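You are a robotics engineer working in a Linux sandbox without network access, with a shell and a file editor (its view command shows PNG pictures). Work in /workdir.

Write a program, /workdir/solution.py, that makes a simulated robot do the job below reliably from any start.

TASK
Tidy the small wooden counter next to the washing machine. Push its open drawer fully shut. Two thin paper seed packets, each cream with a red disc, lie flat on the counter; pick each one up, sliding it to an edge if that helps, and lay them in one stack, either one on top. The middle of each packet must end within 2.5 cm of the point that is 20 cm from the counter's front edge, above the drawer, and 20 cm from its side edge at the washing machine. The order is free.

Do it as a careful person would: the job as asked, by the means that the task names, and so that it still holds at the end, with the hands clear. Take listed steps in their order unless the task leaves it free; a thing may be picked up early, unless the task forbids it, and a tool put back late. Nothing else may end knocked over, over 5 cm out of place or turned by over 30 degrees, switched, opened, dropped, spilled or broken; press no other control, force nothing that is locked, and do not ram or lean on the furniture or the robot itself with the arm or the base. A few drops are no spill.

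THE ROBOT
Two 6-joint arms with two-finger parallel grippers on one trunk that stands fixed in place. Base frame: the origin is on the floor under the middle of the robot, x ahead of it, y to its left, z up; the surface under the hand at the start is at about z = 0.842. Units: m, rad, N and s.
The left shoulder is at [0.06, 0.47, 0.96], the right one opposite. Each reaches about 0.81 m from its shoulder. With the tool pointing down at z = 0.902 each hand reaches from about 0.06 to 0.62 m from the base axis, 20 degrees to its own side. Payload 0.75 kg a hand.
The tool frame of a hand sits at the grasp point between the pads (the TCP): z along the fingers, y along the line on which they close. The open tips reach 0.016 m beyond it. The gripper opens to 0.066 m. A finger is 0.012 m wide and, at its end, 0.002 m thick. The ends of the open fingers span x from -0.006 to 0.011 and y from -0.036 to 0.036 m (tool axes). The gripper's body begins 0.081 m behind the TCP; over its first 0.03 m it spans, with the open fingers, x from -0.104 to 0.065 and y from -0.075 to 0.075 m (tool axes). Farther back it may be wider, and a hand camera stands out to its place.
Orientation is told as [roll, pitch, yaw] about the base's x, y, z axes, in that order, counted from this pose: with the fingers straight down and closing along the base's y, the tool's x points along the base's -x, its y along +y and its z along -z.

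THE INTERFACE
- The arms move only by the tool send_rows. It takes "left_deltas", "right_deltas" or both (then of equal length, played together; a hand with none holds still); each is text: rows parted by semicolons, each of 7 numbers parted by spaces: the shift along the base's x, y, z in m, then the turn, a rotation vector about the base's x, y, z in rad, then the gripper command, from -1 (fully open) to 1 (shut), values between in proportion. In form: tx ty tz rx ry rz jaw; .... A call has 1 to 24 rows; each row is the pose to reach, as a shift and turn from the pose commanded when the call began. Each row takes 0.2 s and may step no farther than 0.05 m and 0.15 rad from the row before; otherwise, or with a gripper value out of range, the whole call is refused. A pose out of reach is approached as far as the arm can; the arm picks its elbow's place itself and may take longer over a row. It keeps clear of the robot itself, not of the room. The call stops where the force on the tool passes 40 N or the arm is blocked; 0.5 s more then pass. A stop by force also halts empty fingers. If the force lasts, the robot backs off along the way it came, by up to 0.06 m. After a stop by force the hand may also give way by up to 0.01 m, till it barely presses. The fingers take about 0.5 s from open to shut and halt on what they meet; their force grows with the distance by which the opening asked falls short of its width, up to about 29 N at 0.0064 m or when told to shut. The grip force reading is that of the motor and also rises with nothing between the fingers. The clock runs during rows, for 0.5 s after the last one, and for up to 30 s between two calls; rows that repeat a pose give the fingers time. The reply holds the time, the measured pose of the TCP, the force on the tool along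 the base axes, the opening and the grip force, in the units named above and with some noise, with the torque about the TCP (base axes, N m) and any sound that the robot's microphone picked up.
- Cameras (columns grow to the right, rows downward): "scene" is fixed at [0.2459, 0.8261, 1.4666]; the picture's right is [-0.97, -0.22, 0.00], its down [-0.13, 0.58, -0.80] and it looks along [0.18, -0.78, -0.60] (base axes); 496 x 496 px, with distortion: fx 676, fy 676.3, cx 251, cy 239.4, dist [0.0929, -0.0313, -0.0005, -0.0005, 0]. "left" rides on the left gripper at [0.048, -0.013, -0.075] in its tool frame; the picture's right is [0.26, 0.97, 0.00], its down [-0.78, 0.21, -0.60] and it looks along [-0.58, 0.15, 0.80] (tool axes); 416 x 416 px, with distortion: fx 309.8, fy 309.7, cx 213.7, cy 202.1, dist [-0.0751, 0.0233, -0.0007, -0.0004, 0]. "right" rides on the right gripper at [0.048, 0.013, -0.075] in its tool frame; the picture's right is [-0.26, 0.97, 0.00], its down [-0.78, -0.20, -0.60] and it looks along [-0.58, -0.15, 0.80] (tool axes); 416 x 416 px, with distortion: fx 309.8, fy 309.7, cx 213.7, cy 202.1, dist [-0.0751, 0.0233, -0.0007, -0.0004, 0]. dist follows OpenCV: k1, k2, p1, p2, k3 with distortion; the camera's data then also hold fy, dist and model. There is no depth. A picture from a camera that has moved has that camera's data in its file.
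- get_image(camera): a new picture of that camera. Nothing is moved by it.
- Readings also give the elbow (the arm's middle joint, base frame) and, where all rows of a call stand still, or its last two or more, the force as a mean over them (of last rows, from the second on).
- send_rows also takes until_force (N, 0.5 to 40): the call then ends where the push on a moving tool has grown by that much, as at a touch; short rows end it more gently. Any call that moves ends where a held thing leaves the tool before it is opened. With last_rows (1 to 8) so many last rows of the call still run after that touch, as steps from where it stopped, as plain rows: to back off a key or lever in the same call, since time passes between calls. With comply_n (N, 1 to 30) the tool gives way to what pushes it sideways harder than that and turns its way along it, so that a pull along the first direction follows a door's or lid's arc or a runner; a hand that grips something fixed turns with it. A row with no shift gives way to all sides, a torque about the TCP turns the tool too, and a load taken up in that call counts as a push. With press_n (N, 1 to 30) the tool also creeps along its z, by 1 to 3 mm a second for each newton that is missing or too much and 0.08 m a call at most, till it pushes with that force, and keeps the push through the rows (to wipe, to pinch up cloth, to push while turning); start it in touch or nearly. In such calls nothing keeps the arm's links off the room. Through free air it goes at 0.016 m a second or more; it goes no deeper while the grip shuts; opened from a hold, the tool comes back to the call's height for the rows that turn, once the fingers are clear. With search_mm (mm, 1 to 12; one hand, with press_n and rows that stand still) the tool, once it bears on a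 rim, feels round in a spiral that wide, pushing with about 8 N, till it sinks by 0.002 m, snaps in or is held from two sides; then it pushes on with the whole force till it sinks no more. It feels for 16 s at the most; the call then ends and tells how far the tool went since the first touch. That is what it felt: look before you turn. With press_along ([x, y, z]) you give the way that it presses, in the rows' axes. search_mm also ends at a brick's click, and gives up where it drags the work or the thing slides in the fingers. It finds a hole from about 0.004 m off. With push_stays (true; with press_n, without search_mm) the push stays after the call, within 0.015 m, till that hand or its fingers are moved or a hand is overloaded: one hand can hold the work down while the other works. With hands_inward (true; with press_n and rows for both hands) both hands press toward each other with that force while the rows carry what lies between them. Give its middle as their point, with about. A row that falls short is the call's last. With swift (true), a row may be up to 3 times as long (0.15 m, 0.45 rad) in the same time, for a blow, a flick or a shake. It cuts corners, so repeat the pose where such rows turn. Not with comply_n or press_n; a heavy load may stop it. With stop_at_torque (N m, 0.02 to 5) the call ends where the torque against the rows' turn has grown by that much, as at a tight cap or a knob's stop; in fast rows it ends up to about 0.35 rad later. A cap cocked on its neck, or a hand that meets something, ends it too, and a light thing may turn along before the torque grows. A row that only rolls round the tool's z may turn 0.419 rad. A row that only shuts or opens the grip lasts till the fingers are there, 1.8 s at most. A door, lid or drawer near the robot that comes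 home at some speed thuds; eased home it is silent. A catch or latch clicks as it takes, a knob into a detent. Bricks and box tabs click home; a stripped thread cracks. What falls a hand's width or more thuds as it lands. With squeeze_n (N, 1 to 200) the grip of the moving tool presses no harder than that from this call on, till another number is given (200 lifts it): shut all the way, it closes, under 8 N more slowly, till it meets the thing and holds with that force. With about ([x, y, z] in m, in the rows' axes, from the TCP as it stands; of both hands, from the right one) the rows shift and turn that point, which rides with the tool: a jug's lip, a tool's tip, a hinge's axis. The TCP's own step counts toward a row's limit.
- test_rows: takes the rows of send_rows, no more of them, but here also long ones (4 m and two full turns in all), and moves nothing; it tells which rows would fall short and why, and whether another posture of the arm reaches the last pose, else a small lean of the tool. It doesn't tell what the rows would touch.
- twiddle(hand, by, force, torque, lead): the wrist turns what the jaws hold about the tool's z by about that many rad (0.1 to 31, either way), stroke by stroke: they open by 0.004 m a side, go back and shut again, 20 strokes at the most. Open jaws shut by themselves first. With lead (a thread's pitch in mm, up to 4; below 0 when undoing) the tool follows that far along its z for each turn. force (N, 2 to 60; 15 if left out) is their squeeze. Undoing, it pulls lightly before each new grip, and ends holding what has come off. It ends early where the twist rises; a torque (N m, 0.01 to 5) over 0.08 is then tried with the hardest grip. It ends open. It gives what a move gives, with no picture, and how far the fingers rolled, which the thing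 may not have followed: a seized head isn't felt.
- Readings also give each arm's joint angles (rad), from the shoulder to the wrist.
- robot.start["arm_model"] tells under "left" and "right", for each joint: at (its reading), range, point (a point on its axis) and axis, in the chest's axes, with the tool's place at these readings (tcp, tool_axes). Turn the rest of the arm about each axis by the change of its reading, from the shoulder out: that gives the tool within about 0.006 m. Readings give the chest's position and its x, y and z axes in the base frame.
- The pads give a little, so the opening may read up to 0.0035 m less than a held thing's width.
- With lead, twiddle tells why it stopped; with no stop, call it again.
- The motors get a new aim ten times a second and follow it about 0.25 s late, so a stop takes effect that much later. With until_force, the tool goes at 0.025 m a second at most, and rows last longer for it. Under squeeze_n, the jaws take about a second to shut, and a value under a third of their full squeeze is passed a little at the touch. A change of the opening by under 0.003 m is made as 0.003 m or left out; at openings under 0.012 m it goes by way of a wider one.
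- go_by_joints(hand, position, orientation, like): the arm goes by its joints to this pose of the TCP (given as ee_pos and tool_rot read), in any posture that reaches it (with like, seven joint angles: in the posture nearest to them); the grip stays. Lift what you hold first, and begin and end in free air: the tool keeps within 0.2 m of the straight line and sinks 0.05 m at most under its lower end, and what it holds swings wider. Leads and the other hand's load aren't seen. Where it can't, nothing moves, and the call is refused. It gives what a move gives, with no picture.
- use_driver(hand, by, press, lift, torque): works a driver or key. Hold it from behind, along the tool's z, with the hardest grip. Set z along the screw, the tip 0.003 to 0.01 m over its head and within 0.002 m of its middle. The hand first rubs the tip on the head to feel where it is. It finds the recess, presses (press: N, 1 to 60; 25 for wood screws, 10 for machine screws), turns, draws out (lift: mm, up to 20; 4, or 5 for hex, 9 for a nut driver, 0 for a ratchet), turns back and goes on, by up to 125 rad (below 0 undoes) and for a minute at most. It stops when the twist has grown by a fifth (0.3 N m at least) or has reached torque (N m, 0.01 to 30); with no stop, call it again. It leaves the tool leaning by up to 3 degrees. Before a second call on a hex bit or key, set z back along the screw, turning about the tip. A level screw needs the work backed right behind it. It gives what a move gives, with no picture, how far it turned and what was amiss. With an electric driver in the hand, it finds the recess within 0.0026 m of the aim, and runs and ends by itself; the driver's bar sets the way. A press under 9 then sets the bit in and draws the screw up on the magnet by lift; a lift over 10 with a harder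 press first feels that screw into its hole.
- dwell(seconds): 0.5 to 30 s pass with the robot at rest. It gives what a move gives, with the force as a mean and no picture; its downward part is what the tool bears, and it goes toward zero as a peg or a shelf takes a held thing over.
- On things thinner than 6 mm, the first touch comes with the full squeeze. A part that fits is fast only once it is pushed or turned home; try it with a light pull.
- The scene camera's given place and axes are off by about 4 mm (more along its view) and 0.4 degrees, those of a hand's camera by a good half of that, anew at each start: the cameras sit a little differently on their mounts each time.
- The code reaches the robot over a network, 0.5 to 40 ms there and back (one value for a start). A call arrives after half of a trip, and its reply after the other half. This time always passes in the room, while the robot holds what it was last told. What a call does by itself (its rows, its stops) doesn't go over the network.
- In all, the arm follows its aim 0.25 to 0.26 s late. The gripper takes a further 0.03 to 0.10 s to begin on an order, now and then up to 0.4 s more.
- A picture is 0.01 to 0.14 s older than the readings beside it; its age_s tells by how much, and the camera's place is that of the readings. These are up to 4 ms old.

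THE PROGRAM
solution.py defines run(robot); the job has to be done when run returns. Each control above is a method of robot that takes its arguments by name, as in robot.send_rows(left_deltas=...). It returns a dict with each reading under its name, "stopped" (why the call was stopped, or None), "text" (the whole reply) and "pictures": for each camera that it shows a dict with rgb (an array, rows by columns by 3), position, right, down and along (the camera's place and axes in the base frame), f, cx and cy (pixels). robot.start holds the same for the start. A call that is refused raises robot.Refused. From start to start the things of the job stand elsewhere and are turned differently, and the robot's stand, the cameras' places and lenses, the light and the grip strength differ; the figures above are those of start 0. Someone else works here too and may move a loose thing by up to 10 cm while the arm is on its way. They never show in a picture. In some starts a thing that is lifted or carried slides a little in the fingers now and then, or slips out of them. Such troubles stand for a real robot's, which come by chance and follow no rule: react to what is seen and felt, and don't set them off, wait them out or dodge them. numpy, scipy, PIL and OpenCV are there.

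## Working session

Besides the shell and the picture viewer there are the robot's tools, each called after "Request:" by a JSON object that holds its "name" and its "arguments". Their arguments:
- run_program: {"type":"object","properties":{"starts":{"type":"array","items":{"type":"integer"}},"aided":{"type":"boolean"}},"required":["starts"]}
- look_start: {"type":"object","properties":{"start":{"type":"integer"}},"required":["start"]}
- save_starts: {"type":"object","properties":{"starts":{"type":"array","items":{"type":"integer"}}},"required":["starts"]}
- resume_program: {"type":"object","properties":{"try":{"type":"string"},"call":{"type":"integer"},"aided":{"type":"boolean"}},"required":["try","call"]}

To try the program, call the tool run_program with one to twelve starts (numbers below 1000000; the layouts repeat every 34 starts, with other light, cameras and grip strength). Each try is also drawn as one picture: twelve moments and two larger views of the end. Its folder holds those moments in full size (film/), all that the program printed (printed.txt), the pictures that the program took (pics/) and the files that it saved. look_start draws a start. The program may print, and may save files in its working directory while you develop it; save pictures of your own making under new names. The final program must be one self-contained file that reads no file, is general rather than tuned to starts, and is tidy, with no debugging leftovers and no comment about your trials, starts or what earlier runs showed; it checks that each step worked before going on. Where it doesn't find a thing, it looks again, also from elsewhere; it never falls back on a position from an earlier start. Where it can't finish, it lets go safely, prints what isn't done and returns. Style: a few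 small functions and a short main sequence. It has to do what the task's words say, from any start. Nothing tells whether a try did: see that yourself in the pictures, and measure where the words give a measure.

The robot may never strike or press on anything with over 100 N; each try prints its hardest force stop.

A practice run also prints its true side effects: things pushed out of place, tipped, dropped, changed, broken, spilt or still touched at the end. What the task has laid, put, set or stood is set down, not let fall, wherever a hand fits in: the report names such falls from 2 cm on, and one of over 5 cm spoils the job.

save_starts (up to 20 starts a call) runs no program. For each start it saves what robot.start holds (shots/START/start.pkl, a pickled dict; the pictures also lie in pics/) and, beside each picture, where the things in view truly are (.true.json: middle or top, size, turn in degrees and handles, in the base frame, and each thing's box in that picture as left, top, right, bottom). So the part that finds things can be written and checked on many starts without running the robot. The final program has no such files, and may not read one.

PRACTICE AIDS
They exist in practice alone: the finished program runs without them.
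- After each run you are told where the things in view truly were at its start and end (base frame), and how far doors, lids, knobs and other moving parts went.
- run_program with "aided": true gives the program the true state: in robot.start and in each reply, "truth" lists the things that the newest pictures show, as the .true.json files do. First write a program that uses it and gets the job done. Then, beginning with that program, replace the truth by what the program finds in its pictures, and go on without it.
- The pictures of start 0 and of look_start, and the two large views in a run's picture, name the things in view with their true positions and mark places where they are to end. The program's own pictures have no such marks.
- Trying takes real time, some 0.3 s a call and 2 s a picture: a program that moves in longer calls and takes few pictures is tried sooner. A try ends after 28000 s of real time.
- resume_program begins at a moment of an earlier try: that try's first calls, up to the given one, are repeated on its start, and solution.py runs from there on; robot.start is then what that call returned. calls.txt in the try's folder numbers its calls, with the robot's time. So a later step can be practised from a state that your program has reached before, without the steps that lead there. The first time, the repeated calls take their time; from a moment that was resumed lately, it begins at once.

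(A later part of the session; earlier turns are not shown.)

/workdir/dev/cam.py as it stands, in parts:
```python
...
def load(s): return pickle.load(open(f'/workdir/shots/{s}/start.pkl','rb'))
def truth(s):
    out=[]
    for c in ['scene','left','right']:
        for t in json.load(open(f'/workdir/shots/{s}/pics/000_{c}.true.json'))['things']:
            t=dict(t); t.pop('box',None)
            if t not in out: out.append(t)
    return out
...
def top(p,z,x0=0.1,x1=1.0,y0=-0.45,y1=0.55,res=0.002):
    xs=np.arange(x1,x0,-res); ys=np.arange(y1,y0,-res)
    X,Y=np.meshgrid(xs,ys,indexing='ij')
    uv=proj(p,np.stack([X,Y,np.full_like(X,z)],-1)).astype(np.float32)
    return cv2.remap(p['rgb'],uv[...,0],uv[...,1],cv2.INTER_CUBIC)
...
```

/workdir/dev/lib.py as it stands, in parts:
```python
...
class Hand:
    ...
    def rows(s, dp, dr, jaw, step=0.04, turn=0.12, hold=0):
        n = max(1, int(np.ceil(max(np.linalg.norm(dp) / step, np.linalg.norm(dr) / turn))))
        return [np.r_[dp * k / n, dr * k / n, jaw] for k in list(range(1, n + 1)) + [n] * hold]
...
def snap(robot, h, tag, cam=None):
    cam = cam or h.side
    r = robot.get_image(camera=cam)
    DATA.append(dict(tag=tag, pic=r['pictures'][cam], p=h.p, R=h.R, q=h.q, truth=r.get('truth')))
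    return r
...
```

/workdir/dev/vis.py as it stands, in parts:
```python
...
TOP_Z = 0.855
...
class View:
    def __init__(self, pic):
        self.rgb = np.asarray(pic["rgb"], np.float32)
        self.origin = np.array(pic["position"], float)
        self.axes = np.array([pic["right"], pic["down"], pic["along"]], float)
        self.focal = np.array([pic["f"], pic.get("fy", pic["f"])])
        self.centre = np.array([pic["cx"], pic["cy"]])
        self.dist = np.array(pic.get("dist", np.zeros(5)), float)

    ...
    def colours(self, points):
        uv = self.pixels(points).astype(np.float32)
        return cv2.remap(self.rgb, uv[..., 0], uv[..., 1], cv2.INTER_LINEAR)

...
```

Request:
{"name": "run_program", "arguments": {"starts": [3,40]}}

```text
start 3: the program ran to its end; ended at 108 s after 65 calls; force stops 0; side effects: none; picture: runs/008_start3/film.png
truly, at the start (base frame, m): soap cupboard drawer middle [0.47, -0.02, 0.735], slid to 0.12 (shut 0.0, open 0.336); seed packet middle [0.53, 0.23, 0.856], its own corners [[0.575, 0.199, 0.855], [0.576, 0.259, 0.855], [0.486, 0.261, 0.855], [0.485, 0.201, 0.855]], 100% lying open; folding top top [0.65, -0.02, 0.855], turned -90.0 degrees; seed packet middle [0.52, -0.01, 0.856], its own corners [[0.563, -0.042, 0.855], [0.567, 0.017, 0.855], [0.477, 0.022, 0.855], [0.473, -0.037, 0.855]], 100% lying open; laundry soap bar middle [0.371, 0.133, 0.724], turned -88.0 degrees; laundry soap bar middle [0.371, 0.231, 0.724], turned -88.0 degrees; laundry soap bar middle [0.369, 0.037, 0.724], turned -86.0 degrees; laundry soap bar middle [0.37, -0.155, 0.724], turned -86.0 degrees; laundry soap bar middle [0.371, -0.059, 0.724], turned -94.0 degrees; washing machine start button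 middle [0.334, 0.395, 0.76], slid to -0.0 (shut 0.0, open 0.002)
truly, at the end (base frame, m): soap cupboard drawer middle [0.47, -0.02, 0.735], slid to 0.12 (shut 0.0, open 0.336); seed packet middle [0.53, 0.23, 0.856], its own corners [[0.575, 0.199, 0.855], [0.576, 0.259, 0.855], [0.486, 0.261, 0.855], [0.485, 0.201, 0.855]], 100% lying open; folding top top [0.65, -0.02, 0.855], turned -90.0 degrees; seed packet middle [0.52, -0.01, 0.856], its own corners [[0.563, -0.042, 0.855], [0.567, 0.017, 0.855], [0.477, 0.022, 0.855], [0.473, -0.037, 0.855]], 100% lying open; laundry soap bar middle [0.369, 0.037, 0.724], turned -86.0 degrees; laundry soap bar middle [0.371, -0.059, 0.724], turned -94.0 degrees; laundry soap bar middle [0.371, 0.133, 0.724], turned -88.0 degrees; laundry soap bar middle [0.37, -0.155, 0.724], turned -86.0 degrees; laundry soap bar middle [0.371, 0.231, 0.724], turned -88.0 degrees; second peg jaw middle [0.667, -0.218, 0.869], turned to -0.0 degrees (shut 0.0, open 9.0); third peg jaw middle [0.699, -0.197, 0.869], turned to -0.0 degrees (shut 0.0, open 9.0); blue clothes peg middle [0.699, -0.199, 0.862], turned 79.0 degrees; seventh peg jaw middle [0.706, -0.25, 0.869], turned to -0.0 degrees (shut 0.0, open 9.0); sixth peg jaw middle [0.741, -0.21, 0.869], turned to -0.0 degrees (shut 0.0, open 9.0); wooden clothes peg middle [0.705, -0.252, 0.862], turned 57.0 degrees; red clothes peg middle [0.741, -0.213, 0.862], turned 104.0 degrees
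truly, parts that move: soap cupboard drawer slides from 0 (shut) to 336 (open) mm: 120 at the start, 120 to 120 on the way, 120 at the end; washing machine start button slides from 0 (shut) to 2 (open) mm: -0 at the start, -0 to -0 on the way, -0 at the end; washing machine program dial turns from 0 (shut) to 315 (open) degrees: 0 at the start, 0 to 0 on the way, 0 at the end; third peg jaw turns from 0 (shut) to 9 (open) degrees: -0 at the start, -0 to -0 on the way, -0 at the end; second peg jaw turns from 0 (shut) to 9 (open) degrees: -0 at the start, -0 to -0 on the way, -0 at the end; sixth peg jaw turns from 0 (shut) to 9 (open) degrees: -0 at the start, -0 to -0 on the way, -0 at the end; ninth peg jaw turns from 0 (shut) to 9 (open) degrees: -0 at the start, -0 to -0 on the way, -0 at the end; seventh peg jaw turns from 0 (shut) to 9 (open) degrees: -0 at the start, -0 to -0 on the way, -0 at the end

start 40: the program ran to its end; ended at 109 s after 65 calls; force stops 0; side effects: none; picture: runs/008_start40/film.png
truly, at the start (base frame, m): soap cupboard drawer middle [0.52, -0.02, 0.735], slid to 0.12 (shut 0.0, open 0.336); seed packet middle [0.58, 0.23, 0.856], its own corners [[0.625, 0.199, 0.855], [0.625, 0.259, 0.855], [0.536, 0.261, 0.855], [0.535, 0.201, 0.855]], 100% lying open; folding top top [0.7, -0.02, 0.855], turned -90.0 degrees; seed packet middle [0.57, -0.01, 0.856], its own corners [[0.613, -0.042, 0.855], [0.617, 0.017, 0.855], [0.527, 0.023, 0.855], [0.523, -0.037, 0.855]], 100% lying open; second peg jaw middle [0.487, -0.218, 0.869], turned to -0.0 degrees (shut 0.0, open 9.0); wooden clothes peg middle [0.487, -0.216, 0.862], turned -110.0 degrees; third peg jaw middle [0.519, -0.197, 0.869], turned to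 -0.0 degrees (shut 0.0, open 9.0); blue clothes peg middle [0.519, -0.199, 0.862], turned 79.0 degrees; seventh peg jaw middle [0.526, -0.25, 0.869], turned to -0.0 degrees (shut 0.0, open 9.0); wooden clothes peg middle [0.525, -0.252, 0.862], turned 57.0 degrees; laundry soap bar middle [0.421, -0.059, 0.724], turned -94.0 degrees; sixth peg jaw middle [0.561, -0.21, 0.869], turned to -0.0 degrees (shut 0.0, open 9.0); red clothes peg middle [0.561, -0.212, 0.862], turned 104.0 degrees; laundry soap bar middle [0.42, -0.155, 0.724], turned -86.0 degrees; laundry soap bar middle [0.421, 0.133, 0.724], turned -87.0 degrees; laundry soap bar middle [0.421, 0.231, 0.724], turned -88.0 degrees
truly, at the end (base frame, m): soap cupboard drawer middle [0.52, -0.02, 0.735], slid to 0.12 (shut 0.0, open 0.336); seed packet middle [0.58, 0.23, 0.856], its own corners [[0.625, 0.199, 0.855], [0.625, 0.259, 0.855], [0.536, 0.261, 0.855], [0.535, 0.201, 0.855]], 100% lying open; folding top top [0.7, -0.02, 0.855], turned -90.0 degrees; seed packet middle [0.57, -0.01, 0.856], its own corners [[0.613, -0.042, 0.855], [0.617, 0.017, 0.855], [0.527, 0.023, 0.855], [0.523, -0.037, 0.855]], 100% lying open; third peg jaw middle [0.519, -0.197, 0.869], turned to -0.0 degrees (shut 0.0, open 9.0); laundry soap bar middle [0.419, 0.037, 0.724], turned -86.0 degrees; blue clothes peg middle [0.519, -0.199, 0.862], turned 79.0 degrees; laundry soap bar middle [0.421, -0.059, 0.724], turned -94.0 degrees; second peg jaw middle [0.487, -0.218, 0.869], turned to -0.0 degrees (shut 0.0, open 9.0); wooden clothes peg middle [0.487, -0.216, 0.862], turned -110.0 degrees; sixth peg jaw middle [0.561, -0.21, 0.869], turned to -0.0 degrees (shut 0.0, open 9.0); red clothes peg middle [0.561,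 -0.212, 0.862], turned 104.0 degrees; laundry soap bar middle [0.421, 0.133, 0.724], turned -87.0 degrees; ninth peg jaw middle [0.578, -0.207, 0.869], turned to -0.0 degrees (shut 0.0, open 9.0); wooden clothes peg middle [0.578, -0.205, 0.862], turned -77.0 degrees; peg basket middle [0.566, -0.23, 0.88], turned -87.0 degrees
truly, parts that move: soap cupboard drawer slides from 0 (shut) to 336 (open) mm: 120 at the start, 120 to 120 on the way, 120 at the end; second peg jaw turns from 0 (shut) to 9 (open) degrees: -0 at the start, -0 to -0 on the way, -0 at the end; third peg jaw turns from 0 (shut) to 9 (open) degrees: -0 at the start, -0 to -0 on the way, -0 at the end; seventh peg jaw turns from 0 (shut) to 9 (open) degrees: -0 at the start, -0 to -0 on the way, -0 at the end; sixth peg jaw turns from 0 (shut) to 9 (open) degrees: -0 at the start, -0 to -0 on the way, -0 at the end; washing machine start button slides from 0 (shut) to 2 (open) mm: -0 at the start, -0 to -0 on the way, -0 at the end; washing machine power button slides from 0 (shut) to 2 (open) mm: -0 at the start, -0 to -0 on the way, -0 at the end; ninth peg jaw turns from 0 (shut) to 9 (open) degrees: -0 at the start, -0 to -0 on the way, -0 at the end
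```

```bash
cd /workdir/dev; cat > kin.py <<'E'
import numpy as np
from scipy.spatial.transform import Rotation
JO=[0,1,3,4,5,6]
class Kin:
    def __init__(s,m,chest=np.array([0,0,0.96])):
        s.at=np.array(m['at'])[JO]; s.pt=np.array(m['point'])[JO]+chest; ax=np.array(m['axis'])[JO]; s.ax=ax/np.linalg.norm(ax,axis=1)[:,None]
        s.tcp=np.array(m['tcp'])+chest; s.R=Rotation.from_matrix(np.array(m['tool_axes']).T).as_matrix()
    def fk(s,q):
        R=np.eye(3); t=np.zeros(3); P=[];A=[]
        for p,a,d in zip(s.pt,s.ax,q-s.at):
            P.append(R@p+t); A.append(R@a)
            T=Rotation.from_rotvec(a*d).as_matrix(); t=t+R@(p-T@p); R=R@T
        tcp=R@s.tcp+t; P=np.array(P);A=np.array(A)
        return tcp,R@s.R,np.vstack([np.cross(A,tcp-P).T,A.T])
    def ik(s,p,R,q):
        q=q.copy()
        for i in range(20):
            a,B,J=s.fk(q); e=np.r_[p-a,Rotation.from_matrix(R@B.T).as_rotvec()]
            q+=np.linalg.solve(J.T@J+1e-6*np.eye(6),J.T@e)
        return q
E
cat > b.py <<'E'
from kin import *
import pickle,glob
np.set_printoptions(precision=1,suppress=True,linewidth=200)
for f in sorted(glob.glob('/workdir/runs/008*/data.pkl')):
    m,rec=pickle.load(open(f,'rb')); K=Kin(m['left']); prev=None; rows=[]
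    for r in rec:
        q=K.ik(r['p'],r['R'],r['q'][JO]); qc=K.ik(r['cp'],r['cR'],q); J=K.fk(q)[2]
        tau=J.T@np.r_[r['F'],r['T']]
        if prev is not None: rows.append(np.r_[q-prev,qc-q,tau,q-r['q'][JO],r['cp']-r['p']])
        prev=q
    A=np.array(rows); print(f,'fk err',np.abs(A[:,18:24]).max(0)*1000,'pos err rms',A[:,24:].std(0)*1000)
    for j in range(6):
        up=A[:,j]>0.004; dn=A[:,j]<-0.004
        k=np.polyfit(A[:,6+j],A[:,12+j],1)
        print(j,f"lag up {A[up,6+j].mean()*1000:.1f}+-{A[up,6+j].std()*1000:.1f} dn {A[dn,6+j].mean()*1000:.1f}+-{A[dn,6+j].std()*1000:.1f}  tau/lag {k[0]:.1f} {k[1]:.2f} res {np.std(A[:,12+j]-np.polyval(k,A[:,6+j])):.2f}")
    if '_start3' in f:
        for a in A[:22]: print(a[:6]*1000,a[6:12]*1000)
E
python3 b.py
```

```text
/workdir/runs/008_start3/data.pkl fk err [1.7 2.1 3.1 3.  2.7 4.4] pos err rms [2.1 1.9 8.9]
0 lag up 10.3+-3.4 dn 3.9+-3.4  tau/lag 48.2 -0.26 res 1.73
1 lag up 11.7+-12.0 dn -20.5+-19.6  tau/lag -29.2 0.45 res 1.63
2 lag up 12.3+-12.9 dn -4.9+-11.8  tau/lag -137.5 0.86 res 3.14
3 lag up -41.5+-11.6 dn -46.9+-15.9  tau/lag 3.2 0.17 res 0.66
4 lag up 6.9+-26.8 dn -4.8+-26.1  tau/lag -6.1 0.05 res 2.71
5 lag up 55.0+-15.1 dn 44.7+-14.5  tau/lag 0.0 -0.00 res 0.06
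[ -2.4  80.  -26.6  19.  -24.7  46.1] [ 12.   14.3  -8.7 -55.  -16.9  64.9]
[ -39.5  -35.1   -2.2   58.2   43.8 -218.6] [  4.1 -32.5  12.5 -52.7 -18.5  49.9]
[  45.2   57.7 -178.    44.5   93.5   62.8] [ 12.3  -0.1   9.  -50.6 -22.6  55.6]
[   4.   -51.7  274.9 -137.2 -182.7  177.5] [  8.6 -25.8  16.2 -79.6 -24.7  85.8]
[   4.5   -2.7 -202.    47.8  224.1 -142.3] [ 10.8 -18.7   2.2 -46.8 -15.2  42.2]
[ -15.9   23.8   91.3  -48.9 -171.    58.5] [  7.7   9.7  19.7 -72.1 -31.1  74. ]
[-0.2 -1.2  4.8 -1.1 -4.1  0.3] [  7.8  11.   14.8 -70.9 -26.9  73.7]
[ -54.3  -98.5   39.3  118.    30.5 -138. ] [  2.7 -34.3  20.3 -41.1 -19.7  40.3]
[  79.6   72.2  -20.1 -191.9    3.1  227.4] [ 13.6  11.7  -5.2 -64.6 -10.6  65.5]
[ -59.5 -126.7  103.9  229.7  -10.5 -250.8] [  1.7 -28.3  23.8 -50.2 -35.   53.7]
[  85.6   89.1  -64.5 -201.8   -8.8  210.1] [ 12.3   9.6   3.6 -74.7 -21.5  76.8]
[  2.7  45.6  -2.7 -56.8 -17.  118. ] [  6.5   8.9  12.4 -71.  -20.7  79.9]
[ -89.7  -89.7  111.8  118.2  -38.2 -116.2] [  4.9 -25.1  13.  -56.1 -24.2  62.4]
[-10.    0.7 -64.6  13.8  44.6 -42.6] [  8.5   8.1  -1.8 -60.4 -11.4  62.5]
[  20.5  103.9 -211.4   47.2   94.5  -68.8] [ 11.7   9.   -2.1 -55.8 -15.7  53.2]
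[  361.5  -309.6   796.4 -1195.5    11.2  1400.9] [ 12.   -7.6  13.  -47.2  40.3  54.2]
[  7.8 -54.1  35.2  -0.4  57.2 -45.3] [ 12.5   3.8   8.  -36.6  41.7  57.4]
[-124.9   92.1  -16.3  -85.7 -107.7   83.9] [ 12.6  33.5 -15.9 -26.2  37.4  44.2]
[ 102.7 -221.3   84.7  134.1   27.9 -181.4] [ 15.2   5.9   9.9 -45.7  38.7  68.2]
[ -61.8  185.8  -60.2 -157.4   13.6  231.9] [  0.7  29.5 -11.5 -38.3  36.4  54.5]
[  84.8 -149.2   75.5  104.9  -37.8  -82.8] [ 15.    5.5  11.1 -51.8  29.9  70.3]
[ -81.5   34.5 -147.    82.5  -79.  -171.7] [  7.2  33.9  -9.9 -56.2  27.1  74.4]
/workdir/runs/008_start40/data.pkl fk err [2.1 1.9 3.7 3.7 3.  4.3] pos err rms [1.9 1.9 8.8]
0 lag up 10.0+-2.7 dn 4.3+-2.8  tau/lag 90.8 -0.50 res 1.89
1 lag up 12.7+-13.2 dn -19.9+-18.6  tau/lag -27.3 0.57 res 1.87
2 lag up 10.1+-8.8 dn -8.5+-11.1  tau/lag -203.8 0.49 res 3.25
3 lag up -41.4+-11.4 dn -45.8+-14.4  tau/lag 4.7 0.24 res 0.73
4 lag up 5.7+-25.4 dn -4.9+-23.2  tau/lag -9.7 -0.06 res 2.98
5 lag up 51.9+-15.4 dn 47.6+-13.1  tau/lag 0.3 -0.01 res 0.06
```

```bash
cd /workdir/dev; cat > b.py <<'E'
from kin import *
import pickle,glob
np.set_printoptions(precision=1,suppress=True,linewidth=200)
f='/workdir/runs/008_start3/data.pkl'
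m,rec=pickle.load(open(f,'rb')); K=Kin(m['left']); prev=None
for i,r in enumerate(rec[:48]):
    q=K.ik(r['p'],r['R'],r['q'][JO]); J=K.fk(q)[2]
    tau=J.T@np.r_[r['F'],r['T']]
    if prev is not None and i%16<9 and i%16>0: print(np.sign(q-prev).astype(int),'F',r['F'],'T',np.array(r['T'])*10,'tau',tau,'dp',(r['cp']-r['p'])*1000,'dr',Rotation.from_matrix(r['cR']@r['R'].T).as_rotvec()*1000)
    prev=q
E
python3 b.py
```

```text
[-1  1 -1  1 -1  1] F [-12.5   7.6   0.6] T [3.8 2.5 1. ] tau [-1.   0.5  4.4  0.2  2.8 -0.1] dp [ 4.7 -5.7 -0.1] dr [ -4.5 -31.    8.6]
[-1 -1 -1  1  1 -1] F [ 8.  -5.8 -6. ] T [-1.8 -3.1 -2. ] tau [ 1.4  2.7 -0.8  0.2 -1.7 -0.1] dp [ 2.2  1.4 16.9] dr [ -7.3 -54.1   8.3]
[ 1  1 -1  1  1  1] F [-14.4  10.5  -2.9] T [-2.3 -3.  -1.5] tau [-1.7  1.   5.1  0.2  2.9  0. ] dp [ 1.6 -3.4  1.4] dr [ -0.3 -32.7   9. ]
[ 1 -1  1 -1 -1  1] F [ 15.3 -10.4  -1.8] T [2.2 3.3 2.4] tau [ 1.3  0.6 -4.6 -0.2 -2.5  0.1] dp [ 2.7 -1.1 13.6] dr [-13.8 -57.9  10. ]
[ 1 -1 -1  1  1 -1] F [-5.   4.3 -6.1] T [-1.7 -2.9 -1.8] tau [-0.8  2.8  3.6  0.4  1.3 -0. ] dp [ 2.3 -2.7 13.6] dr [ -5.2 -49.9   2.3]
[-1  1  1 -1 -1  1] F [ 2.4 -3.1  5.9] T [2.  2.9 2.3] tau [ 0.8 -2.9 -2.9 -0.2 -0.8  0.1] dp [ 1.6 -0.9 -6.2] dr [  5.5 -27.5   4.7]
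[-1 -1  1 -1 -1  1] F [ 2.4 -3.8  5. ] T [1.9 3.9 2.5] tau [ 1.1 -2.4 -2.6 -0.  -0.7  0.1] dp [ 2.2 -1.1 -5.4] dr [  5.5 -27.5   6.7]
[-1 -1  1  1  1 -1] F [14.9 -8.4 -2. ] T [-1.7 -3.9 -1.3] tau [ 1.3  0.8 -4.1 -0.2 -3.1 -0. ] dp [-0.7  2.4 13.9] dr [ -8.2 -43.9   6.9]
[ 1 -1  1 -1  1 -1] F [ 9.  -9.6 -4.7] T [-1.4  2.8 -3.5] tau [ 1.9  2.  -2.2 -0.8 -2.1 -0. ] dp [-0.3  0.6  4.6] dr [-12.6 -40.6  14.9]
[-1  1 -1 -1 -1  1] F [-9.8  6.4  3.6] T [ 1.  -1.5  3.1] tau [-0.9 -1.2  2.5  0.8  1.2  0.1] dp [ 4.  -4.3 -1.9] dr [  0.4 -26.2  13.1]
[ 1 -1  1  1  1 -1] F [11.  -8.3 -3.3] T [-1.4  2.  -3.7] tau [ 1.1  1.5 -2.7 -0.9 -1.6 -0. ] dp [-0.5 -0.   2.9] dr [-13.  -36.6  14.1]
[-1  1 -1 -1  1  1] F [-8.  8.  3.] T [-1.8  3.6 -2.3] tau [-1.2 -0.9  2.7  0.9  0.7  0. ] dp [ 5.8 -0.8 -0.1] dr [ -6.1 -32.5  18.1]
[ 1 -1  1  1 -1 -1] F [ 8.7 -9.5 -4.7] T [ 2.  -3.   2.2] tau [ 1.2  1.8 -2.3 -0.8 -1.  -0.1] dp [-1.  -2.   2.3] dr [-16.3 -32.9   2.6]
[-1  1 -1  1 -1 -1] F [-9.4  6.4 -0.6] T [ 2.2 -2.4  2.8] tau [-0.6 -0.1  3.3  0.7  1.  -0.1] dp [ 5.  -3.7 -3. ] dr [ -7.3 -23.9  14.6]
[-1  1 -1  1 -1 -1] F [-9.7  6.4 -0.1] T [ 2.3 -2.5  2.9] tau [-0.6 -0.3  3.1  0.7  1.1 -0.1] dp [ 4.5 -3.8 -2.9] dr [ -5.4 -26.   14.7]
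[ 1  1  1 -1  1  1] F [ 4.8 -2.4  3.8] T [-1.6  3.4 -2.7] tau [ 0.  -1.3 -2.6 -0.7 -0.3  0. ] dp [-0.9 -1.5 -2.9] dr [  5.7 -27.7  11.4]
[-1  1 -1  1  1 -1] F [-18.2  20.1  -3.4] T [-2.9 -2.1 -1.5] tau [-1.9  2.3  5.9  0.4  4.3  0. ] dp [ 3.8 -0.1  4.4] dr [-10.8 -36.5  10.5]
[-1  1 -1  1  1 -1] F [-5.7  4.2 -7.6] T [-2.1 -3.  -1.3] tau [ 0.4  4.8  4.   0.6  1.5 -0. ] dp [ 3.6 -0.6 27.8] dr [-37.4 -53.7  12.8]
[ 1  1 -1  1 -1 -1] F [-12.2  14.3   0.9] T [4.6 2.  1.6] tau [-1.8  0.3  3.4 -0.2  3.5 -0.1] dp [ 1.7 -4.6  3.6] dr [-16.7 -36.7   2.4]
[ 1 -1  1 -1 -1  1] F [ 17.4 -17.8  -1. ] T [1.2 2.3 1.5] tau [ 1.1  0.3 -4.9 -0.3 -3.5  0.1] dp [-1.1 -2.  25.3] dr [-34.2 -58.3   3.4]
[ 1  1 -1  1  1 -1] F [-18.6  23.8  -5.5] T [-1.6 -1.7 -1.3] tau [-2.8  2.8  6.4  0.3  5.2 -0. ] dp [ 0.3 -2.5  4.9] dr [-11.5 -33.8  10.1]
[-1 -1  1  1 -1 -1] F [  7.9 -10.6   3.3] T [3.5 2.3 1.6] tau [ 1.8 -2.1 -3.4 -0.  -2.1 -0. ] dp [ 1.6 -0.8  9.4] dr [-20.5 -39.6   4.2]
[-1 -1  1  1 -1 -1] F [ 5.9 -8.   2.7] T [3.5 2.3 1.8] tau [ 1.3 -1.6 -2.6 -0.  -1.5 -0. ] dp [ 1.8 -0.7  9.6] dr [-19.1 -41.2   6.3]
[ 1 -1  1 -1  1  1] F [ 20.  -19.4  -0.4] T [-4.  -1.8 -1.7] tau [ 0.9 -0.1 -5.3 -0.2 -4.8  0.1] dp [-3.1  0.4 26.8] dr [-33.7 -54.6   8.3]
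```

```bash
cd /workdir/dev; cat > b.py <<'E'
from kin import *
import pickle,glob
np.set_printoptions(precision=1,suppress=True,linewidth=200)
for f in sorted(glob.glob('/workdir/runs/008*/data.pkl')):
    m,rec=pickle.load(open(f,'rb')); K=Kin(m['left'])
    Q=np.array([K.ik(r['p'],r['R'],r['q'][JO]) for r in rec])
    # lag as local twist, mapped to joints
    LAG=np.array([np.linalg.solve(K.fk(q)[2],np.r_[r['cp']-r['p'],Rotation.from_matrix(r['cR']@r['R'].T).as_rotvec()]) for r,q in zip(rec,Q)])
    dQ=np.diff(Q,axis=0,prepend=Q[:1])
    for g in range(4):
        out=''
        for j in range(6):
            I=[i for i in range(g*16,g*16+16) if abs(dQ[i,j])>0.012]
            A=np.c_[np.sign(dQ[I,j]),np.ones(len(I))]
            k=np.linalg.lstsq(A,LAG[I,j],rcond=None)[0]; res=(LAG[I,j]-A@k).std()
            out+=f" | d {k[0]*1000:5.1f} c {k[1]*1000:5.1f} r {res*1000:4.1f}"
        print(g,out)
E
python3 b.py
```

```text
0  | d   4.2 c   8.4 r  1.6 | d  19.3 c -10.8 r  3.9 | d   9.7 c   9.8 r  4.8 | d   9.7 c -60.1 r  4.9 | d   3.4 c -21.6 r  4.2 | d   9.5 c  60.1 r  8.3
1  | d   3.5 c  11.0 r  3.0 | d  15.6 c  15.9 r  3.8 | d   9.8 c  -0.7 r  3.6 | d  -0.8 c -41.7 r 11.2 | d   4.7 c  33.8 r  3.2 | d  -3.1 c  59.8 r  9.8
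2  | d   3.2 c   5.1 r  2.1 | d  23.5 c -27.2 r  6.5 | d  11.4 c  20.1 r 11.4 | d   7.3 c -45.7 r  6.6 | d   3.2 c -29.0 r  9.6 | d   9.9 c  44.9 r  7.2
3  | d   3.5 c   4.7 r  1.1 | d  19.1 c  -1.7 r  3.6 | d   8.5 c  -9.7 r  4.5 | d   3.3 c -30.4 r  3.5 | d   4.1 c  15.5 r  3.9 | d   5.0 c  34.2 r  4.1
0  | d   3.2 c   9.1 r  2.1 | d  19.6 c -11.4 r  3.3 | d  10.5 c   8.4 r  3.9 | d   5.9 c -58.1 r  6.1 | d   2.6 c -21.8 r  6.0 | d   4.5 c  59.7 r  7.6
1  | d   3.0 c   9.8 r  1.8 | d  14.4 c  18.1 r  2.6 | d  10.7 c  -1.2 r  2.9 | d   1.0 c -42.3 r  9.4 | d   5.2 c  31.5 r  3.4 | d   0.2 c  61.7 r  7.1
2  | d   3.0 c   6.3 r  1.1 | d  23.5 c -22.4 r  3.4 | d   9.2 c  12.6 r  6.0 | d   8.1 c -46.0 r  5.3 | d   2.9 c -25.8 r  5.1 | d   6.6 c  46.9 r  8.3
3  | d   2.9 c   4.1 r  1.0 | d  22.6 c  -2.7 r  2.7 | d  12.9 c -11.0 r  6.3 | d   2.8 c -30.2 r  2.3 | d   4.9 c  14.3 r  4.4 | d   2.6 c  33.8 r  4.1
```

Request:
{"name": "save_starts", "arguments": {"starts": [34,35,36,37,38,39,40,41,42,43,44,45,46,47,48,49,50,51,52,53]}}

```text
shots/34: start.pkl, pics/000_scene.true.json, pics/000_right.true.json, pics/000_left.true.json
shots/35: start.pkl, pics/000_scene.true.json, pics/000_right.true.json, pics/000_left.true.json
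shots/36: start.pkl, pics/000_scene.true.json, pics/000_right.true.json, pics/000_left.true.json
shots/37: start.pkl, pics/000_scene.true.json, pics/000_right.true.json, pics/000_left.true.json
shots/38: start.pkl, pics/000_scene.true.json, pics/000_right.true.json, pics/000_left.true.json
shots/39: start.pkl, pics/000_scene.true.json, pics/000_right.true.json, pics/000_left.true.json
shots/40: start.pkl, pics/000_scene.true.json, pics/000_right.true.json, pics/000_left.true.json
shots/41: start.pkl, pics/000_scene.true.json, pics/000_right.true.json, pics/000_left.true.json
shots/42: start.pkl, pics/000_scene.true.json, pics/000_right.true.json, pics/000_left.true.json
shots/43: start.pkl, pics/000_scene.true.json, pics/000_right.true.json, pics/000_left.true.json
shots/44: start.pkl, pics/000_scene.true.json, pics/000_right.true.json, pics/000_left.true.json
shots/45: start.pkl, pics/000_scene.true.json, pics/000_right.true.json, pics/000_left.true.json
shots/46: start.pkl, pics/000_scene.true.json, pics/000_right.true.json, pics/000_left.true.json
shots/47: start.pkl, pics/000_scene.true.json, pics/000_right.true.json, pics/000_left.true.json
shots/48: start.pkl, pics/000_scene.true.json, pics/000_right.true.json, pics/000_left.true.json
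shots/49: start.pkl, pics/000_scene.true.json, pics/000_right.true.json, pics/000_left.true.json
shots/50: start.pkl, pics/000_scene.true.json, pics/000_right.true.json, pics/000_left.true.json
shots/51: start.pkl, pics/000_scene.true.json, pics/000_right.true.json, pics/000_left.true.json
shots/52: start.pkl, pics/000_scene.true.json, pics/000_right.true.json, pics/000_left.true.json
shots/53: start.pkl, pics/000_scene.true.json, pics/000_right.true.json, pics/000_left.true.json
```

Request:
{"name": "save_starts", "arguments": {"starts": [54,55,56,57,58,59,60,61,62,63,64,65,66,67,68,69,70,71,72,73]}}

```text
shots/54: start.pkl, pics/000_scene.true.json, pics/000_right.true.json, pics/000_left.true.json
shots/55: start.pkl, pics/000_scene.true.json, pics/000_right.true.json, pics/000_left.true.json
shots/56: start.pkl, pics/000_scene.true.json, pics/000_right.true.json, pics/000_left.true.json
shots/57: start.pkl, pics/000_scene.true.json, pics/000_right.true.json, pics/000_left.true.json
shots/58: start.pkl, pics/000_scene.true.json, pics/000_right.true.json, pics/000_left.true.json
shots/59: start.pkl, pics/000_scene.true.json, pics/000_right.true.json, pics/000_left.true.json
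shots/60: start.pkl, pics/000_scene.true.json, pics/000_right.true.json, pics/000_left.true.json
shots/61: start.pkl, pics/000_scene.true.json, pics/000_right.true.json, pics/000_left.true.json
shots/62: start.pkl, pics/000_scene.true.json, pics/000_right.true.json, pics/000_left.true.json
shots/63: start.pkl, pics/000_scene.true.json, pics/000_right.true.json, pics/000_left.true.json
shots/64: start.pkl, pics/000_scene.true.json, pics/000_right.true.json, pics/000_left.true.json
shots/65: start.pkl, pics/000_scene.true.json, pics/000_right.true.json, pics/000_left.true.json
shots/66: start.pkl, pics/000_scene.true.json, pics/000_right.true.json, pics/000_left.true.json
shots/67: start.pkl, pics/000_scene.true.json, pics/000_right.true.json, pics/000_left.true.json
shots/68: start.pkl, pics/000_scene.true.json, pics/000_right.true.json, pics/000_left.true.json
shots/69: start.pkl, pics/000_scene.true.json, pics/000_right.true.json, pics/000_left.true.json
shots/70: start.pkl, pics/000_scene.true.json, pics/000_right.true.json, pics/000_left.true.json
shots/71: start.pkl, pics/000_scene.true.json, pics/000_right.true.json, pics/000_left.true.json
shots/72: start.pkl, pics/000_scene.true.json, pics/000_right.true.json, pics/000_left.true.json
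shots/73: start.pkl, pics/000_scene.true.json, pics/000_right.true.json, pics/000_left.true.json
```

```bash
cd /workdir/dev; cat > b.py <<'E'
from vis import *
import cam
rows=[]
L=[(cam.load(s),s) for s in range(74)]
L.sort(key=lambda d:(d[0]['pictures']['scene']['position'][1]>0,d[0]['pictures']['scene']['position'][0]))
for d,s in L:
    T=cam.truth(s); top=[t for t in T if t['name']=='folding top'][0]['top']; x0=top[0]-0.23; y0=top[1]+0.34
    v=View(d['pictures']['scene'])
    t=np.arange(-0.17,0.04,0.0004); a=np.arange(0.02,0.66,0.004)
    A,Tt=np.meshgrid(a,t,indexing='ij')
    def prof(c):
        c=c.copy(); bad=c[:,-20:,0].min(1)<70
        if (~bad).sum()>5: c=c[~bad]
        return np.median(c,0)
    f=prof(v.colours(np.stack([x0+Tt,y0-A,0*A+TOP_Z],-1)))
    t=np.arange(-0.06,0.04,0.0004); a=np.arange(0.02,0.3,0.004); A,Tt=np.meshgrid(a,t,indexing='ij')
    l=prof(v.colours(np.stack([x0+A,y0-Tt,0*A+TOP_Z],-1)))
    r=np.repeat(np.vstack([f,np.zeros((10,3)),l,np.zeros((170,3))])[None],13,0).astype(np.uint8).copy()
    r[:2,425]=(255,0,0); r[:2,535+150]=(255,0,0)
    cv2.putText(r,f"{s} {v.origin[0]-x0:.2f} {v.origin[1]-y0:.2f} {v.origin[2]:.2f}",(790,11),0,0.38,(255,255,255)); rows.append(r)
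cv2.imwrite('v.png',np.vstack(rows)[...,::-1])
E
python3 b.py
```

```text
(no output)
```

View /workdir/dev/v.png

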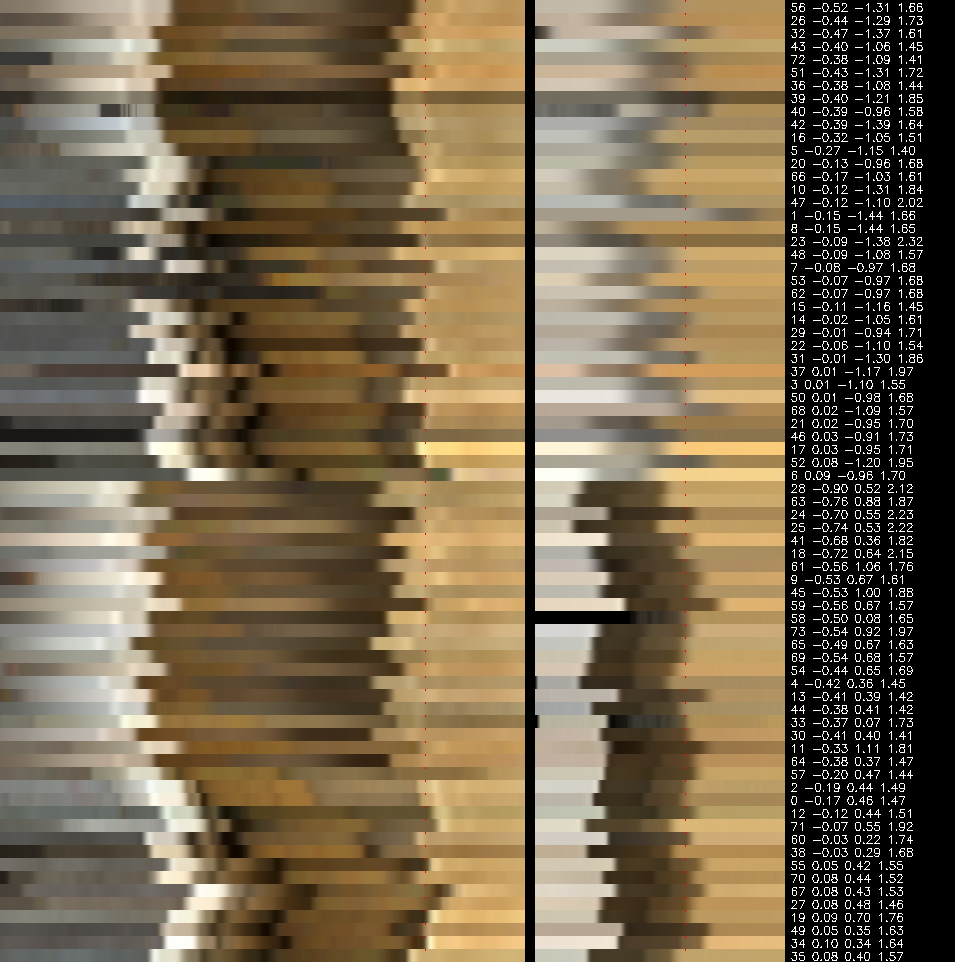

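```bash
cd /workdir/dev; cat > vis.py <<'E'
from collections import namedtuple

import cv2
import numpy as np
from scipy.ndimage import gaussian_filter1d
from scipy.optimize import least_squares
from scipy.spatial.transform import Rotation

# The furniture and the packets (m).
TOP_Z = 0.855                       # worktop height
SLAB = 0.020                        # thickness of the worktop
PANEL_TOP = 0.030                   # top of the drawer's front panel, below the worktop
PANEL = 0.018                       # thickness of that panel
HALF = np.array([0.045, 0.030])     # half length and width of a packet
PAPER = 0.0012                      # its thickness
DISC = np.array([0.0202, 0.0180])   # half axes of the printed disc
DISC_AT = 0.0072                    # the disc's middle, along the packet from its middle
UP = np.array([0.0, 0.0, 1.0])

Packet = namedtuple("Packet", "pos rot support")


def turn(axis, angle):
    return Rotation.from_euler(axis, angle).as_matrix()


def yaw_of(rot):
    return np.arctan2(rot[1, 0], rot[0, 0])


# ---------------------------------------------------------------- seeing

class View:
    """One picture with its camera model."""

    def __init__(self, pic):
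        self.rgb = np.asarray(pic["rgb"], np.float32) + 1
        self.origin = np.array(pic["position"], float)
        self.axes = np.array([pic["right"], pic["down"], pic["along"]], float)
        self.focal = np.array([pic["f"], pic.get("fy", pic["f"])])
        self.centre = np.array([pic["cx"], pic["cy"]])
        self.dist = np.array(pic.get("dist", np.zeros(5)), float)

    def colours(self, points):
        """Colours seen at a 2-D array of points; black outside the picture."""
        local = (points - self.origin) @ self.axes.T
        x, y = np.moveaxis(np.clip(local[..., :2] / np.maximum(local[..., 2:], 1e-6), -1.5, 1.5), -1, 0)
        k1, k2, p1, p2, k3 = self.dist
        r = x * x + y * y
        gain = 1 + r * (k1 + r * (k2 + r * k3))
        u = (x * gain + 2 * p1 * x * y + p2 * (r + 2 * x * x)) * self.focal[0] + self.centre[0]
        v = (y * gain + 2 * p2 * x * y + p1 * (r + 2 * y * y)) * self.focal[1] + self.centre[1]
        return cv2.remap(self.rgb, u.astype(np.float32), v.astype(np.float32), cv2.INTER_LINEAR,
                         borderValue=(1, 1, 1))

    def patch(self, origin, rot, xs, ys):
        """The picture rectified onto a grid in the x-y plane of a frame."""
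        return self.colours(origin + xs[:, None, None] * rot[:, 0] + ys[None, :, None] * rot[:, 1])

    def on_top(self, pixels):
        """Where the rays through these pixels meet the worktop's plane."""
        flat = ((np.asarray(pixels, float) - self.centre) / self.focal).reshape(-1, 1, 2)
        flat = cv2.undistortPoints(flat, np.eye(3), self.dist).reshape(-1, 2)
        rays = np.c_[flat, np.ones(len(flat))] @ self.axes
        return self.origin + rays * ((TOP_Z + PAPER - self.origin[2]) / np.minimum(rays[:, 2:], -1e-6))


def blueness(rgb):
    return rgb[..., 2] / rgb[..., 0]


def greenness(rgb):
    return rgb[..., 1] / rgb[..., 0]


def is_red(rgb):
    return (greenness(rgb) < 0.52) & (rgb[..., 2] > 0.6 * rgb[..., 1]) & (rgb[..., 0] > 60)


def red_discs(view):
    """Middles of the red patches that could be a packet's disc."""
    found = []
    for contour in cv2.findContours(is_red(view.rgb).astype(np.uint8), cv2.RETR_EXTERNAL, cv2.CHAIN_APPROX_NONE)[0]:
        rim = np.clip(view.on_top(contour.reshape(-1, 2))[:, :2], -9, 9).astype(np.float32)
        middle, radius = cv2.minEnclosingCircle(rim)
        if 0.012 < radius < 0.035 and cv2.contourArea(rim) > 0.3 * np.pi * radius ** 2:
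            found.append(np.r_[middle, TOP_Z + PAPER])
    return found


def packet_outline():
    """Points on a packet's rim and disc, their outward normals, and which lie on the disc."""
    rim = [([u, s * HALF[1], 0], [0, s, 0]) for s in (1, -1) for u in np.linspace(-0.04, 0.04, 21)]
    rim += [([s * HALF[0], v, 0], [s, 0, 0]) for s in (1, -1) for v in np.linspace(-0.025, 0.025, 14)]
    spokes = [turn("z", a)[:, 0] for a in np.radians(np.arange(0, 360, 10))]
    disc = [([DISC_AT, 0, 0] + np.r_[DISC, 0] * d, d) for d in spokes]
    points, normals = np.array(rim + disc).transpose(1, 0, 2)
    return points, normals, np.arange(len(points)) >= len(rim)


POINTS, NORMALS, ON_DISC = packet_outline()


def rough_packet(view, disc):
    """The likeliest yaw of the paper round a disc, and the blueness of paper and wood there."""
    grid = np.linspace(-0.08, 0.08, 81)
    rgb = view.patch(disc, np.eye(3), grid, grid)
    x, y = np.meshgrid(grid, grid, indexing="ij")
    blue, away = blueness(rgb), np.hypot(x, y)
    lit = (rgb[..., 0] > 0.45 * rgb[40, 40, 0]) & (greenness(rgb) > 0.62)
    if min((lit & (away < 0.032)).sum(), (lit & (away > 0.055)).sum()) < 30:
        return None
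    paper, wood = np.median(blue[lit & (away < 0.032)]), np.percentile(blue[lit & (away > 0.055)], 20)
    if paper < wood + 0.12:
        return None
    likeness = lit * (np.clip((blue - wood) / (paper - wood), 0, 1) - 0.5)

    def cover(a):
        u, v = x * np.cos(a) + y * np.sin(a), y * np.cos(a) - x * np.sin(a)
        return likeness[(abs(u + DISC_AT) < HALF[0]) & (abs(v) < HALF[1])].sum()

    return max(np.radians(np.arange(0, 360, 4)), key=cover), paper, wood


def outline_edges(view, pos, rot, reach, paper, wood):
    """Which outline points have their colour step within reach, and where those steps are."""
    steps = np.linspace(-reach, reach, 41)
    rgb = view.colours((POINTS[:, None] + NORMALS[:, None] * steps[:, None]) @ rot.T + pos)
    inner, outer = rgb[:, :4].mean(1), rgb[:, -4:].mean(1)
    rim = (abs(blueness(inner) - paper) < 0.4 * (paper - wood)) & (abs(blueness(outer) - wood) < 0.45 * (paper - wood))
    good = np.where(ON_DISC, is_red(inner) & (greenness(outer) > 0.8), rim & (inner[:, 2] > outer[:, 2]))
    good &= rgb[..., 0].min(1) > np.maximum(30, 0.45 * rgb[..., 0].max(1))
    which = np.flatnonzero(good)
    level = np.where(ON_DISC[:, None], rgb[..., 1], rgb[..., 2])[which]
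    start, end = level[:, :4].mean(1, keepdims=True), level[:, -4:].mean(1, keepdims=True)
    share = np.clip(((level - end) / (start - end) - 0.5) * 3 + 0.5, 0, 1)
    offset = (share.mean(1) - 0.5) * 41 * (steps[1] - steps[0])
    return which, (POINTS[which] + NORMALS[which] * offset[:, None]) @ rot.T + pos


def fit_packet(view, disc, yaw, paper, wood, free):
    """Fit the packet's outline. With free, its height and tilt too, which absorb a hand camera's errors."""
    def pose(x):
        z, roll, pitch = x[3:] if free else (0, 0, 0)
        return np.r_[x[:2], disc[2] + z], turn("xy", [roll, pitch]) @ turn("z", x[2])

    def misfit(x, which, seen):
        pos, rot = pose(x)
        eye, rays = (view.origin - pos) @ rot, (seen - view.origin) @ rot
        drop = PAPER * (~ON_DISC[which] & (((eye - POINTS[which]) * NORMALS[which]).sum(1) > 0))
        hit = eye - rays * ((eye[2] + drop) / rays[:, 2])[:, None]
        off_disc = (np.linalg.norm((hit[:, :2] - [DISC_AT, 0]) / DISC, axis=1) - 1) * DISC.mean()
        off_rim = ((hit - POINTS[which]) * NORMALS[which]).sum(1)
        return np.r_[np.where(ON_DISC[which], off_disc, off_rim) / 0.0005, x[4:] / 0.06]

    x = np.r_[(disc - turn("z", yaw)[:, 0] * DISC_AT)[:2], yaw, [0, 0, 0] if free else []]
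    for reach in (0.010, 0.008, 0.006, 0.005):
        which, seen = outline_edges(view, *pose(x), reach, paper, wood)
        if min(ON_DISC[which].sum(), (~ON_DISC[which]).sum()) < 8:
            return None
        fit = least_squares(misfit, x, args=(which, seen), loss="soft_l1", x_scale="jac", max_nfev=15)
        x = fit.x
    return Packet(*pose(x), np.sum(abs(fit.fun[:len(which)]) < 2.5) / len(POINTS))


def find_packets(view, free=False):
    """All packets in a picture; support is the share of each outline that was found."""
    found = []
    for disc in red_discs(view):
        rough = rough_packet(view, disc)
        if rough:
            fits = [fit_packet(view, disc, rough[0] + flip, *rough[1:], free) for flip in (0, np.pi)]
            best = max(filter(None, fits), key=lambda p: p.support, default=None)
            if best and best.support > 0.35:
                found.append(best)
    return found


def edge_line(view, origin, yaw, wood, lengths, spread):
    """The straight edge of the wood that is met going from origin along yaw: (direction, distance, length seen)."""
    across, best = np.arange(0, 0.6, 0.002), (0, 0, 0)
    for angle in yaw + spread:
        rgb = view.patch(origin, turn("z", angle), across, lengths)
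        inner, outer = rgb[:-4], rgb[4:]
        step = np.log(inner[..., 0] / outer[..., 0]) + 2 * (blueness(outer) - blueness(inner))
        is_wood = (abs(blueness(inner) - blueness(wood)) < 0.15) & (inner[..., 0] > 0.65 * wood[0])
        score = (np.tanh(np.maximum(step, 0)) * is_wood).sum(1)
        if score.max() > best[0]:
            best = score.max(), angle, across[score.argmax() + 2]
    return best


def find_counter(view):
    pass
E
cat > a.py <<'E'
from vis import *
import pickle,glob,sys,time
np.set_printoptions(precision=1,suppress=True,linewidth=200)
for f in sorted(glob.glob('/workdir/runs/007*/data.pkl')):
    D=pickle.load(open(f,'rb'))
    ps=sorted([t for t in D[0]['truth'] if t['name']=='seed packet'],key=lambda p:-p['centre'][1])
    for d in D[1:]:
        if 'b' in d['tag'] and 'press' in d['tag']: continue
        t=ps[0 if '1' in d['tag'] else 1]; C=np.array(t['own_corners']); c=C.mean(0); c[2]=0.856; e=C[0]+C[1]-C[2]-C[3]; Rt=turn('z',np.arctan2(e[1],e[0]))
        t0=time.time(); P=find_packets(View(d['pic']),True); t0=time.time()-t0
        if not P: print(d['tag'],'none'); continue
        r=min(P,key=lambda k:np.linalg.norm(k.pos-c))
        E=Rt@r.rot.T; tcp=E@(d['p']-r.pos)+c
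        print(f"{d['tag']:8s} {len(P)} {r.support:.2f} {t0:.2f}s",(tcp-d['p'])*1000,np.degrees(Rotation.from_matrix(E).as_rotvec()))
E
python3 a.py
cat > b.py <<'E'
from vis import *
import cam
np.set_printoptions(precision=1,suppress=True,linewidth=200)
E=[]
for s in range(74):
    d=cam.load(s); T=[t for t in cam.truth(s) if t['name']=='seed packet']
    P=find_packets(View(d['pictures']['scene']))
    es=[]
    for p in P:
        t=min(T,key=lambda t:np.linalg.norm(t['centre']-p.pos)); es.append(np.r_[(p.pos-t['centre'])[:2]*1000,np.degrees(yaw_of(p.rot)),p.support])
    if len(P)!=2 or max(abs(e[2]) for e in es)>6 or min(e[3] for e in es)<0.7: print(s,len(P),*es)
    else: E.append(np.r_[es[0][:2],es[0][:2]-es[1][:2]])
E=np.array(E); print(len(E),E.std(0),abs(E).max(0))
E
python3 b.py
```

```text
press1   1 0.53 0.05s [-1.   1.7  0. ] [ 1.5  1.  -3.6]
press2   1 0.58 0.05s [-0.6  4.2 -2.8] [ 2.7  0.3 -3.4]
lay2     1 0.86 0.05s [2.  3.4 6.2] [ 3.6  0.3 -2. ]
lay1     2 0.88 0.10s [1.8 3.6 2.7] [ 3.5  0.8 -2.5]
lay1b    2 0.92 0.10s [2.1 3.6 5.4] [ 3.4  0.3 -2.5]
grasp1   2 0.50 0.06s [3.4 1.8 5.2] [ 3.5 -0.8 -2.7]
grasp1b  2 0.92 0.09s [1.2 1.6 5.8] [ 3.5 -0.7 -1.8]
grasp2   1 0.78 0.05s [0.7 2.7 4.6] [ 4.3 -0.8 -1.4]
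press1   1 0.56 0.05s [-0.3  3.6 -0.5] [ 0.6  1.7 -0.3]
press2   1 0.54 0.05s [-1.1  7.8 -1.8] [ 0.2  1.7 -0.6]
lay2     1 0.83 0.05s [2.7 5.  3.6] [1.1 1.3 0.8]
lay1     2 0.82 0.08s [4.8 5.1 2.8] [1.  1.  0.4]
lay1b    2 0.91 0.12s [4.5 5.2 2.9] [0.9 0.8 0.4]
grasp1   2 0.51 0.09s [6.8 3.7 6.3] [ 0.1 -1.  -0.4]
grasp1b  2 0.89 0.12s [4.7 2.8 8.2] [ 0.2 -0.9  0.2]
grasp2   1 0.90 0.06s [2.8 4.8 6.1] [ 0.6 -0.2  0.9]
press1   1 0.58 0.05s [-2.7  0.6  4.3] [-2.6  0.9  2.4]
press2   1 0.49 0.05s [-3.6  2.5  6.4] [-2.4  2.   1.7]
lay2     1 0.83 0.05s [-4.1  4.1  2.5] [-2.5  2.6  1.6]
lay1     2 0.83 0.11s [-4.9  5.9  0.5] [-3.1  2.   2.1]
lay1b    2 0.92 0.11s [-5.5  7.1  2.8] [-3.2  1.7  2.1]
grasp1   2 0.81 0.11s [-7.4 10.9 -2.7] [-2.4  2.2  2.1]
grasp1b  2 0.91 0.13s [-8.6 11.7 -1.7] [-2.5  2.   2.2]
grasp2   1 0.90 0.05s [-5.4  7.  -2. ] [-2.   2.5  1.7]
11 2 [ 4.9 -9.9 -0.9  0.9] [  5.4 -12.7  -2.    0.6]
15 2 [-4.1 11.3 -3.6  1. ] [-3.6 17.6 -0.6  0.6]
28 1 [-1.8  8.1 -0.7  1. ]
33 2 [-2.8  0.4 -0.9  0.9] [-2.4 -0.5 -3.   0.5]
36 2 [ 0.2  4.4 -4.3  0.5] [ 0.   6.4 -0.6  0.6]
41 1 [-1.8 -1.8 -0.9  0.9]
56 1 [12.   5.1 -3.8  1. ]
58 2 [-3.1  0.5 -1.   0.9] [-2.9  2.3 -2.7  0.6]
68 2 [-0.8 -9.  -3.3  1. ] [ -1.2 -12.6  -0.7   0.7]
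72 2 [-0.4 -0.5 -3.2  1. ] [-1.1  0.6 -0.2  0.6]
64 [5.6 7.5 1.1 2.2] [17.9 21.4  2.8  5.9]
```

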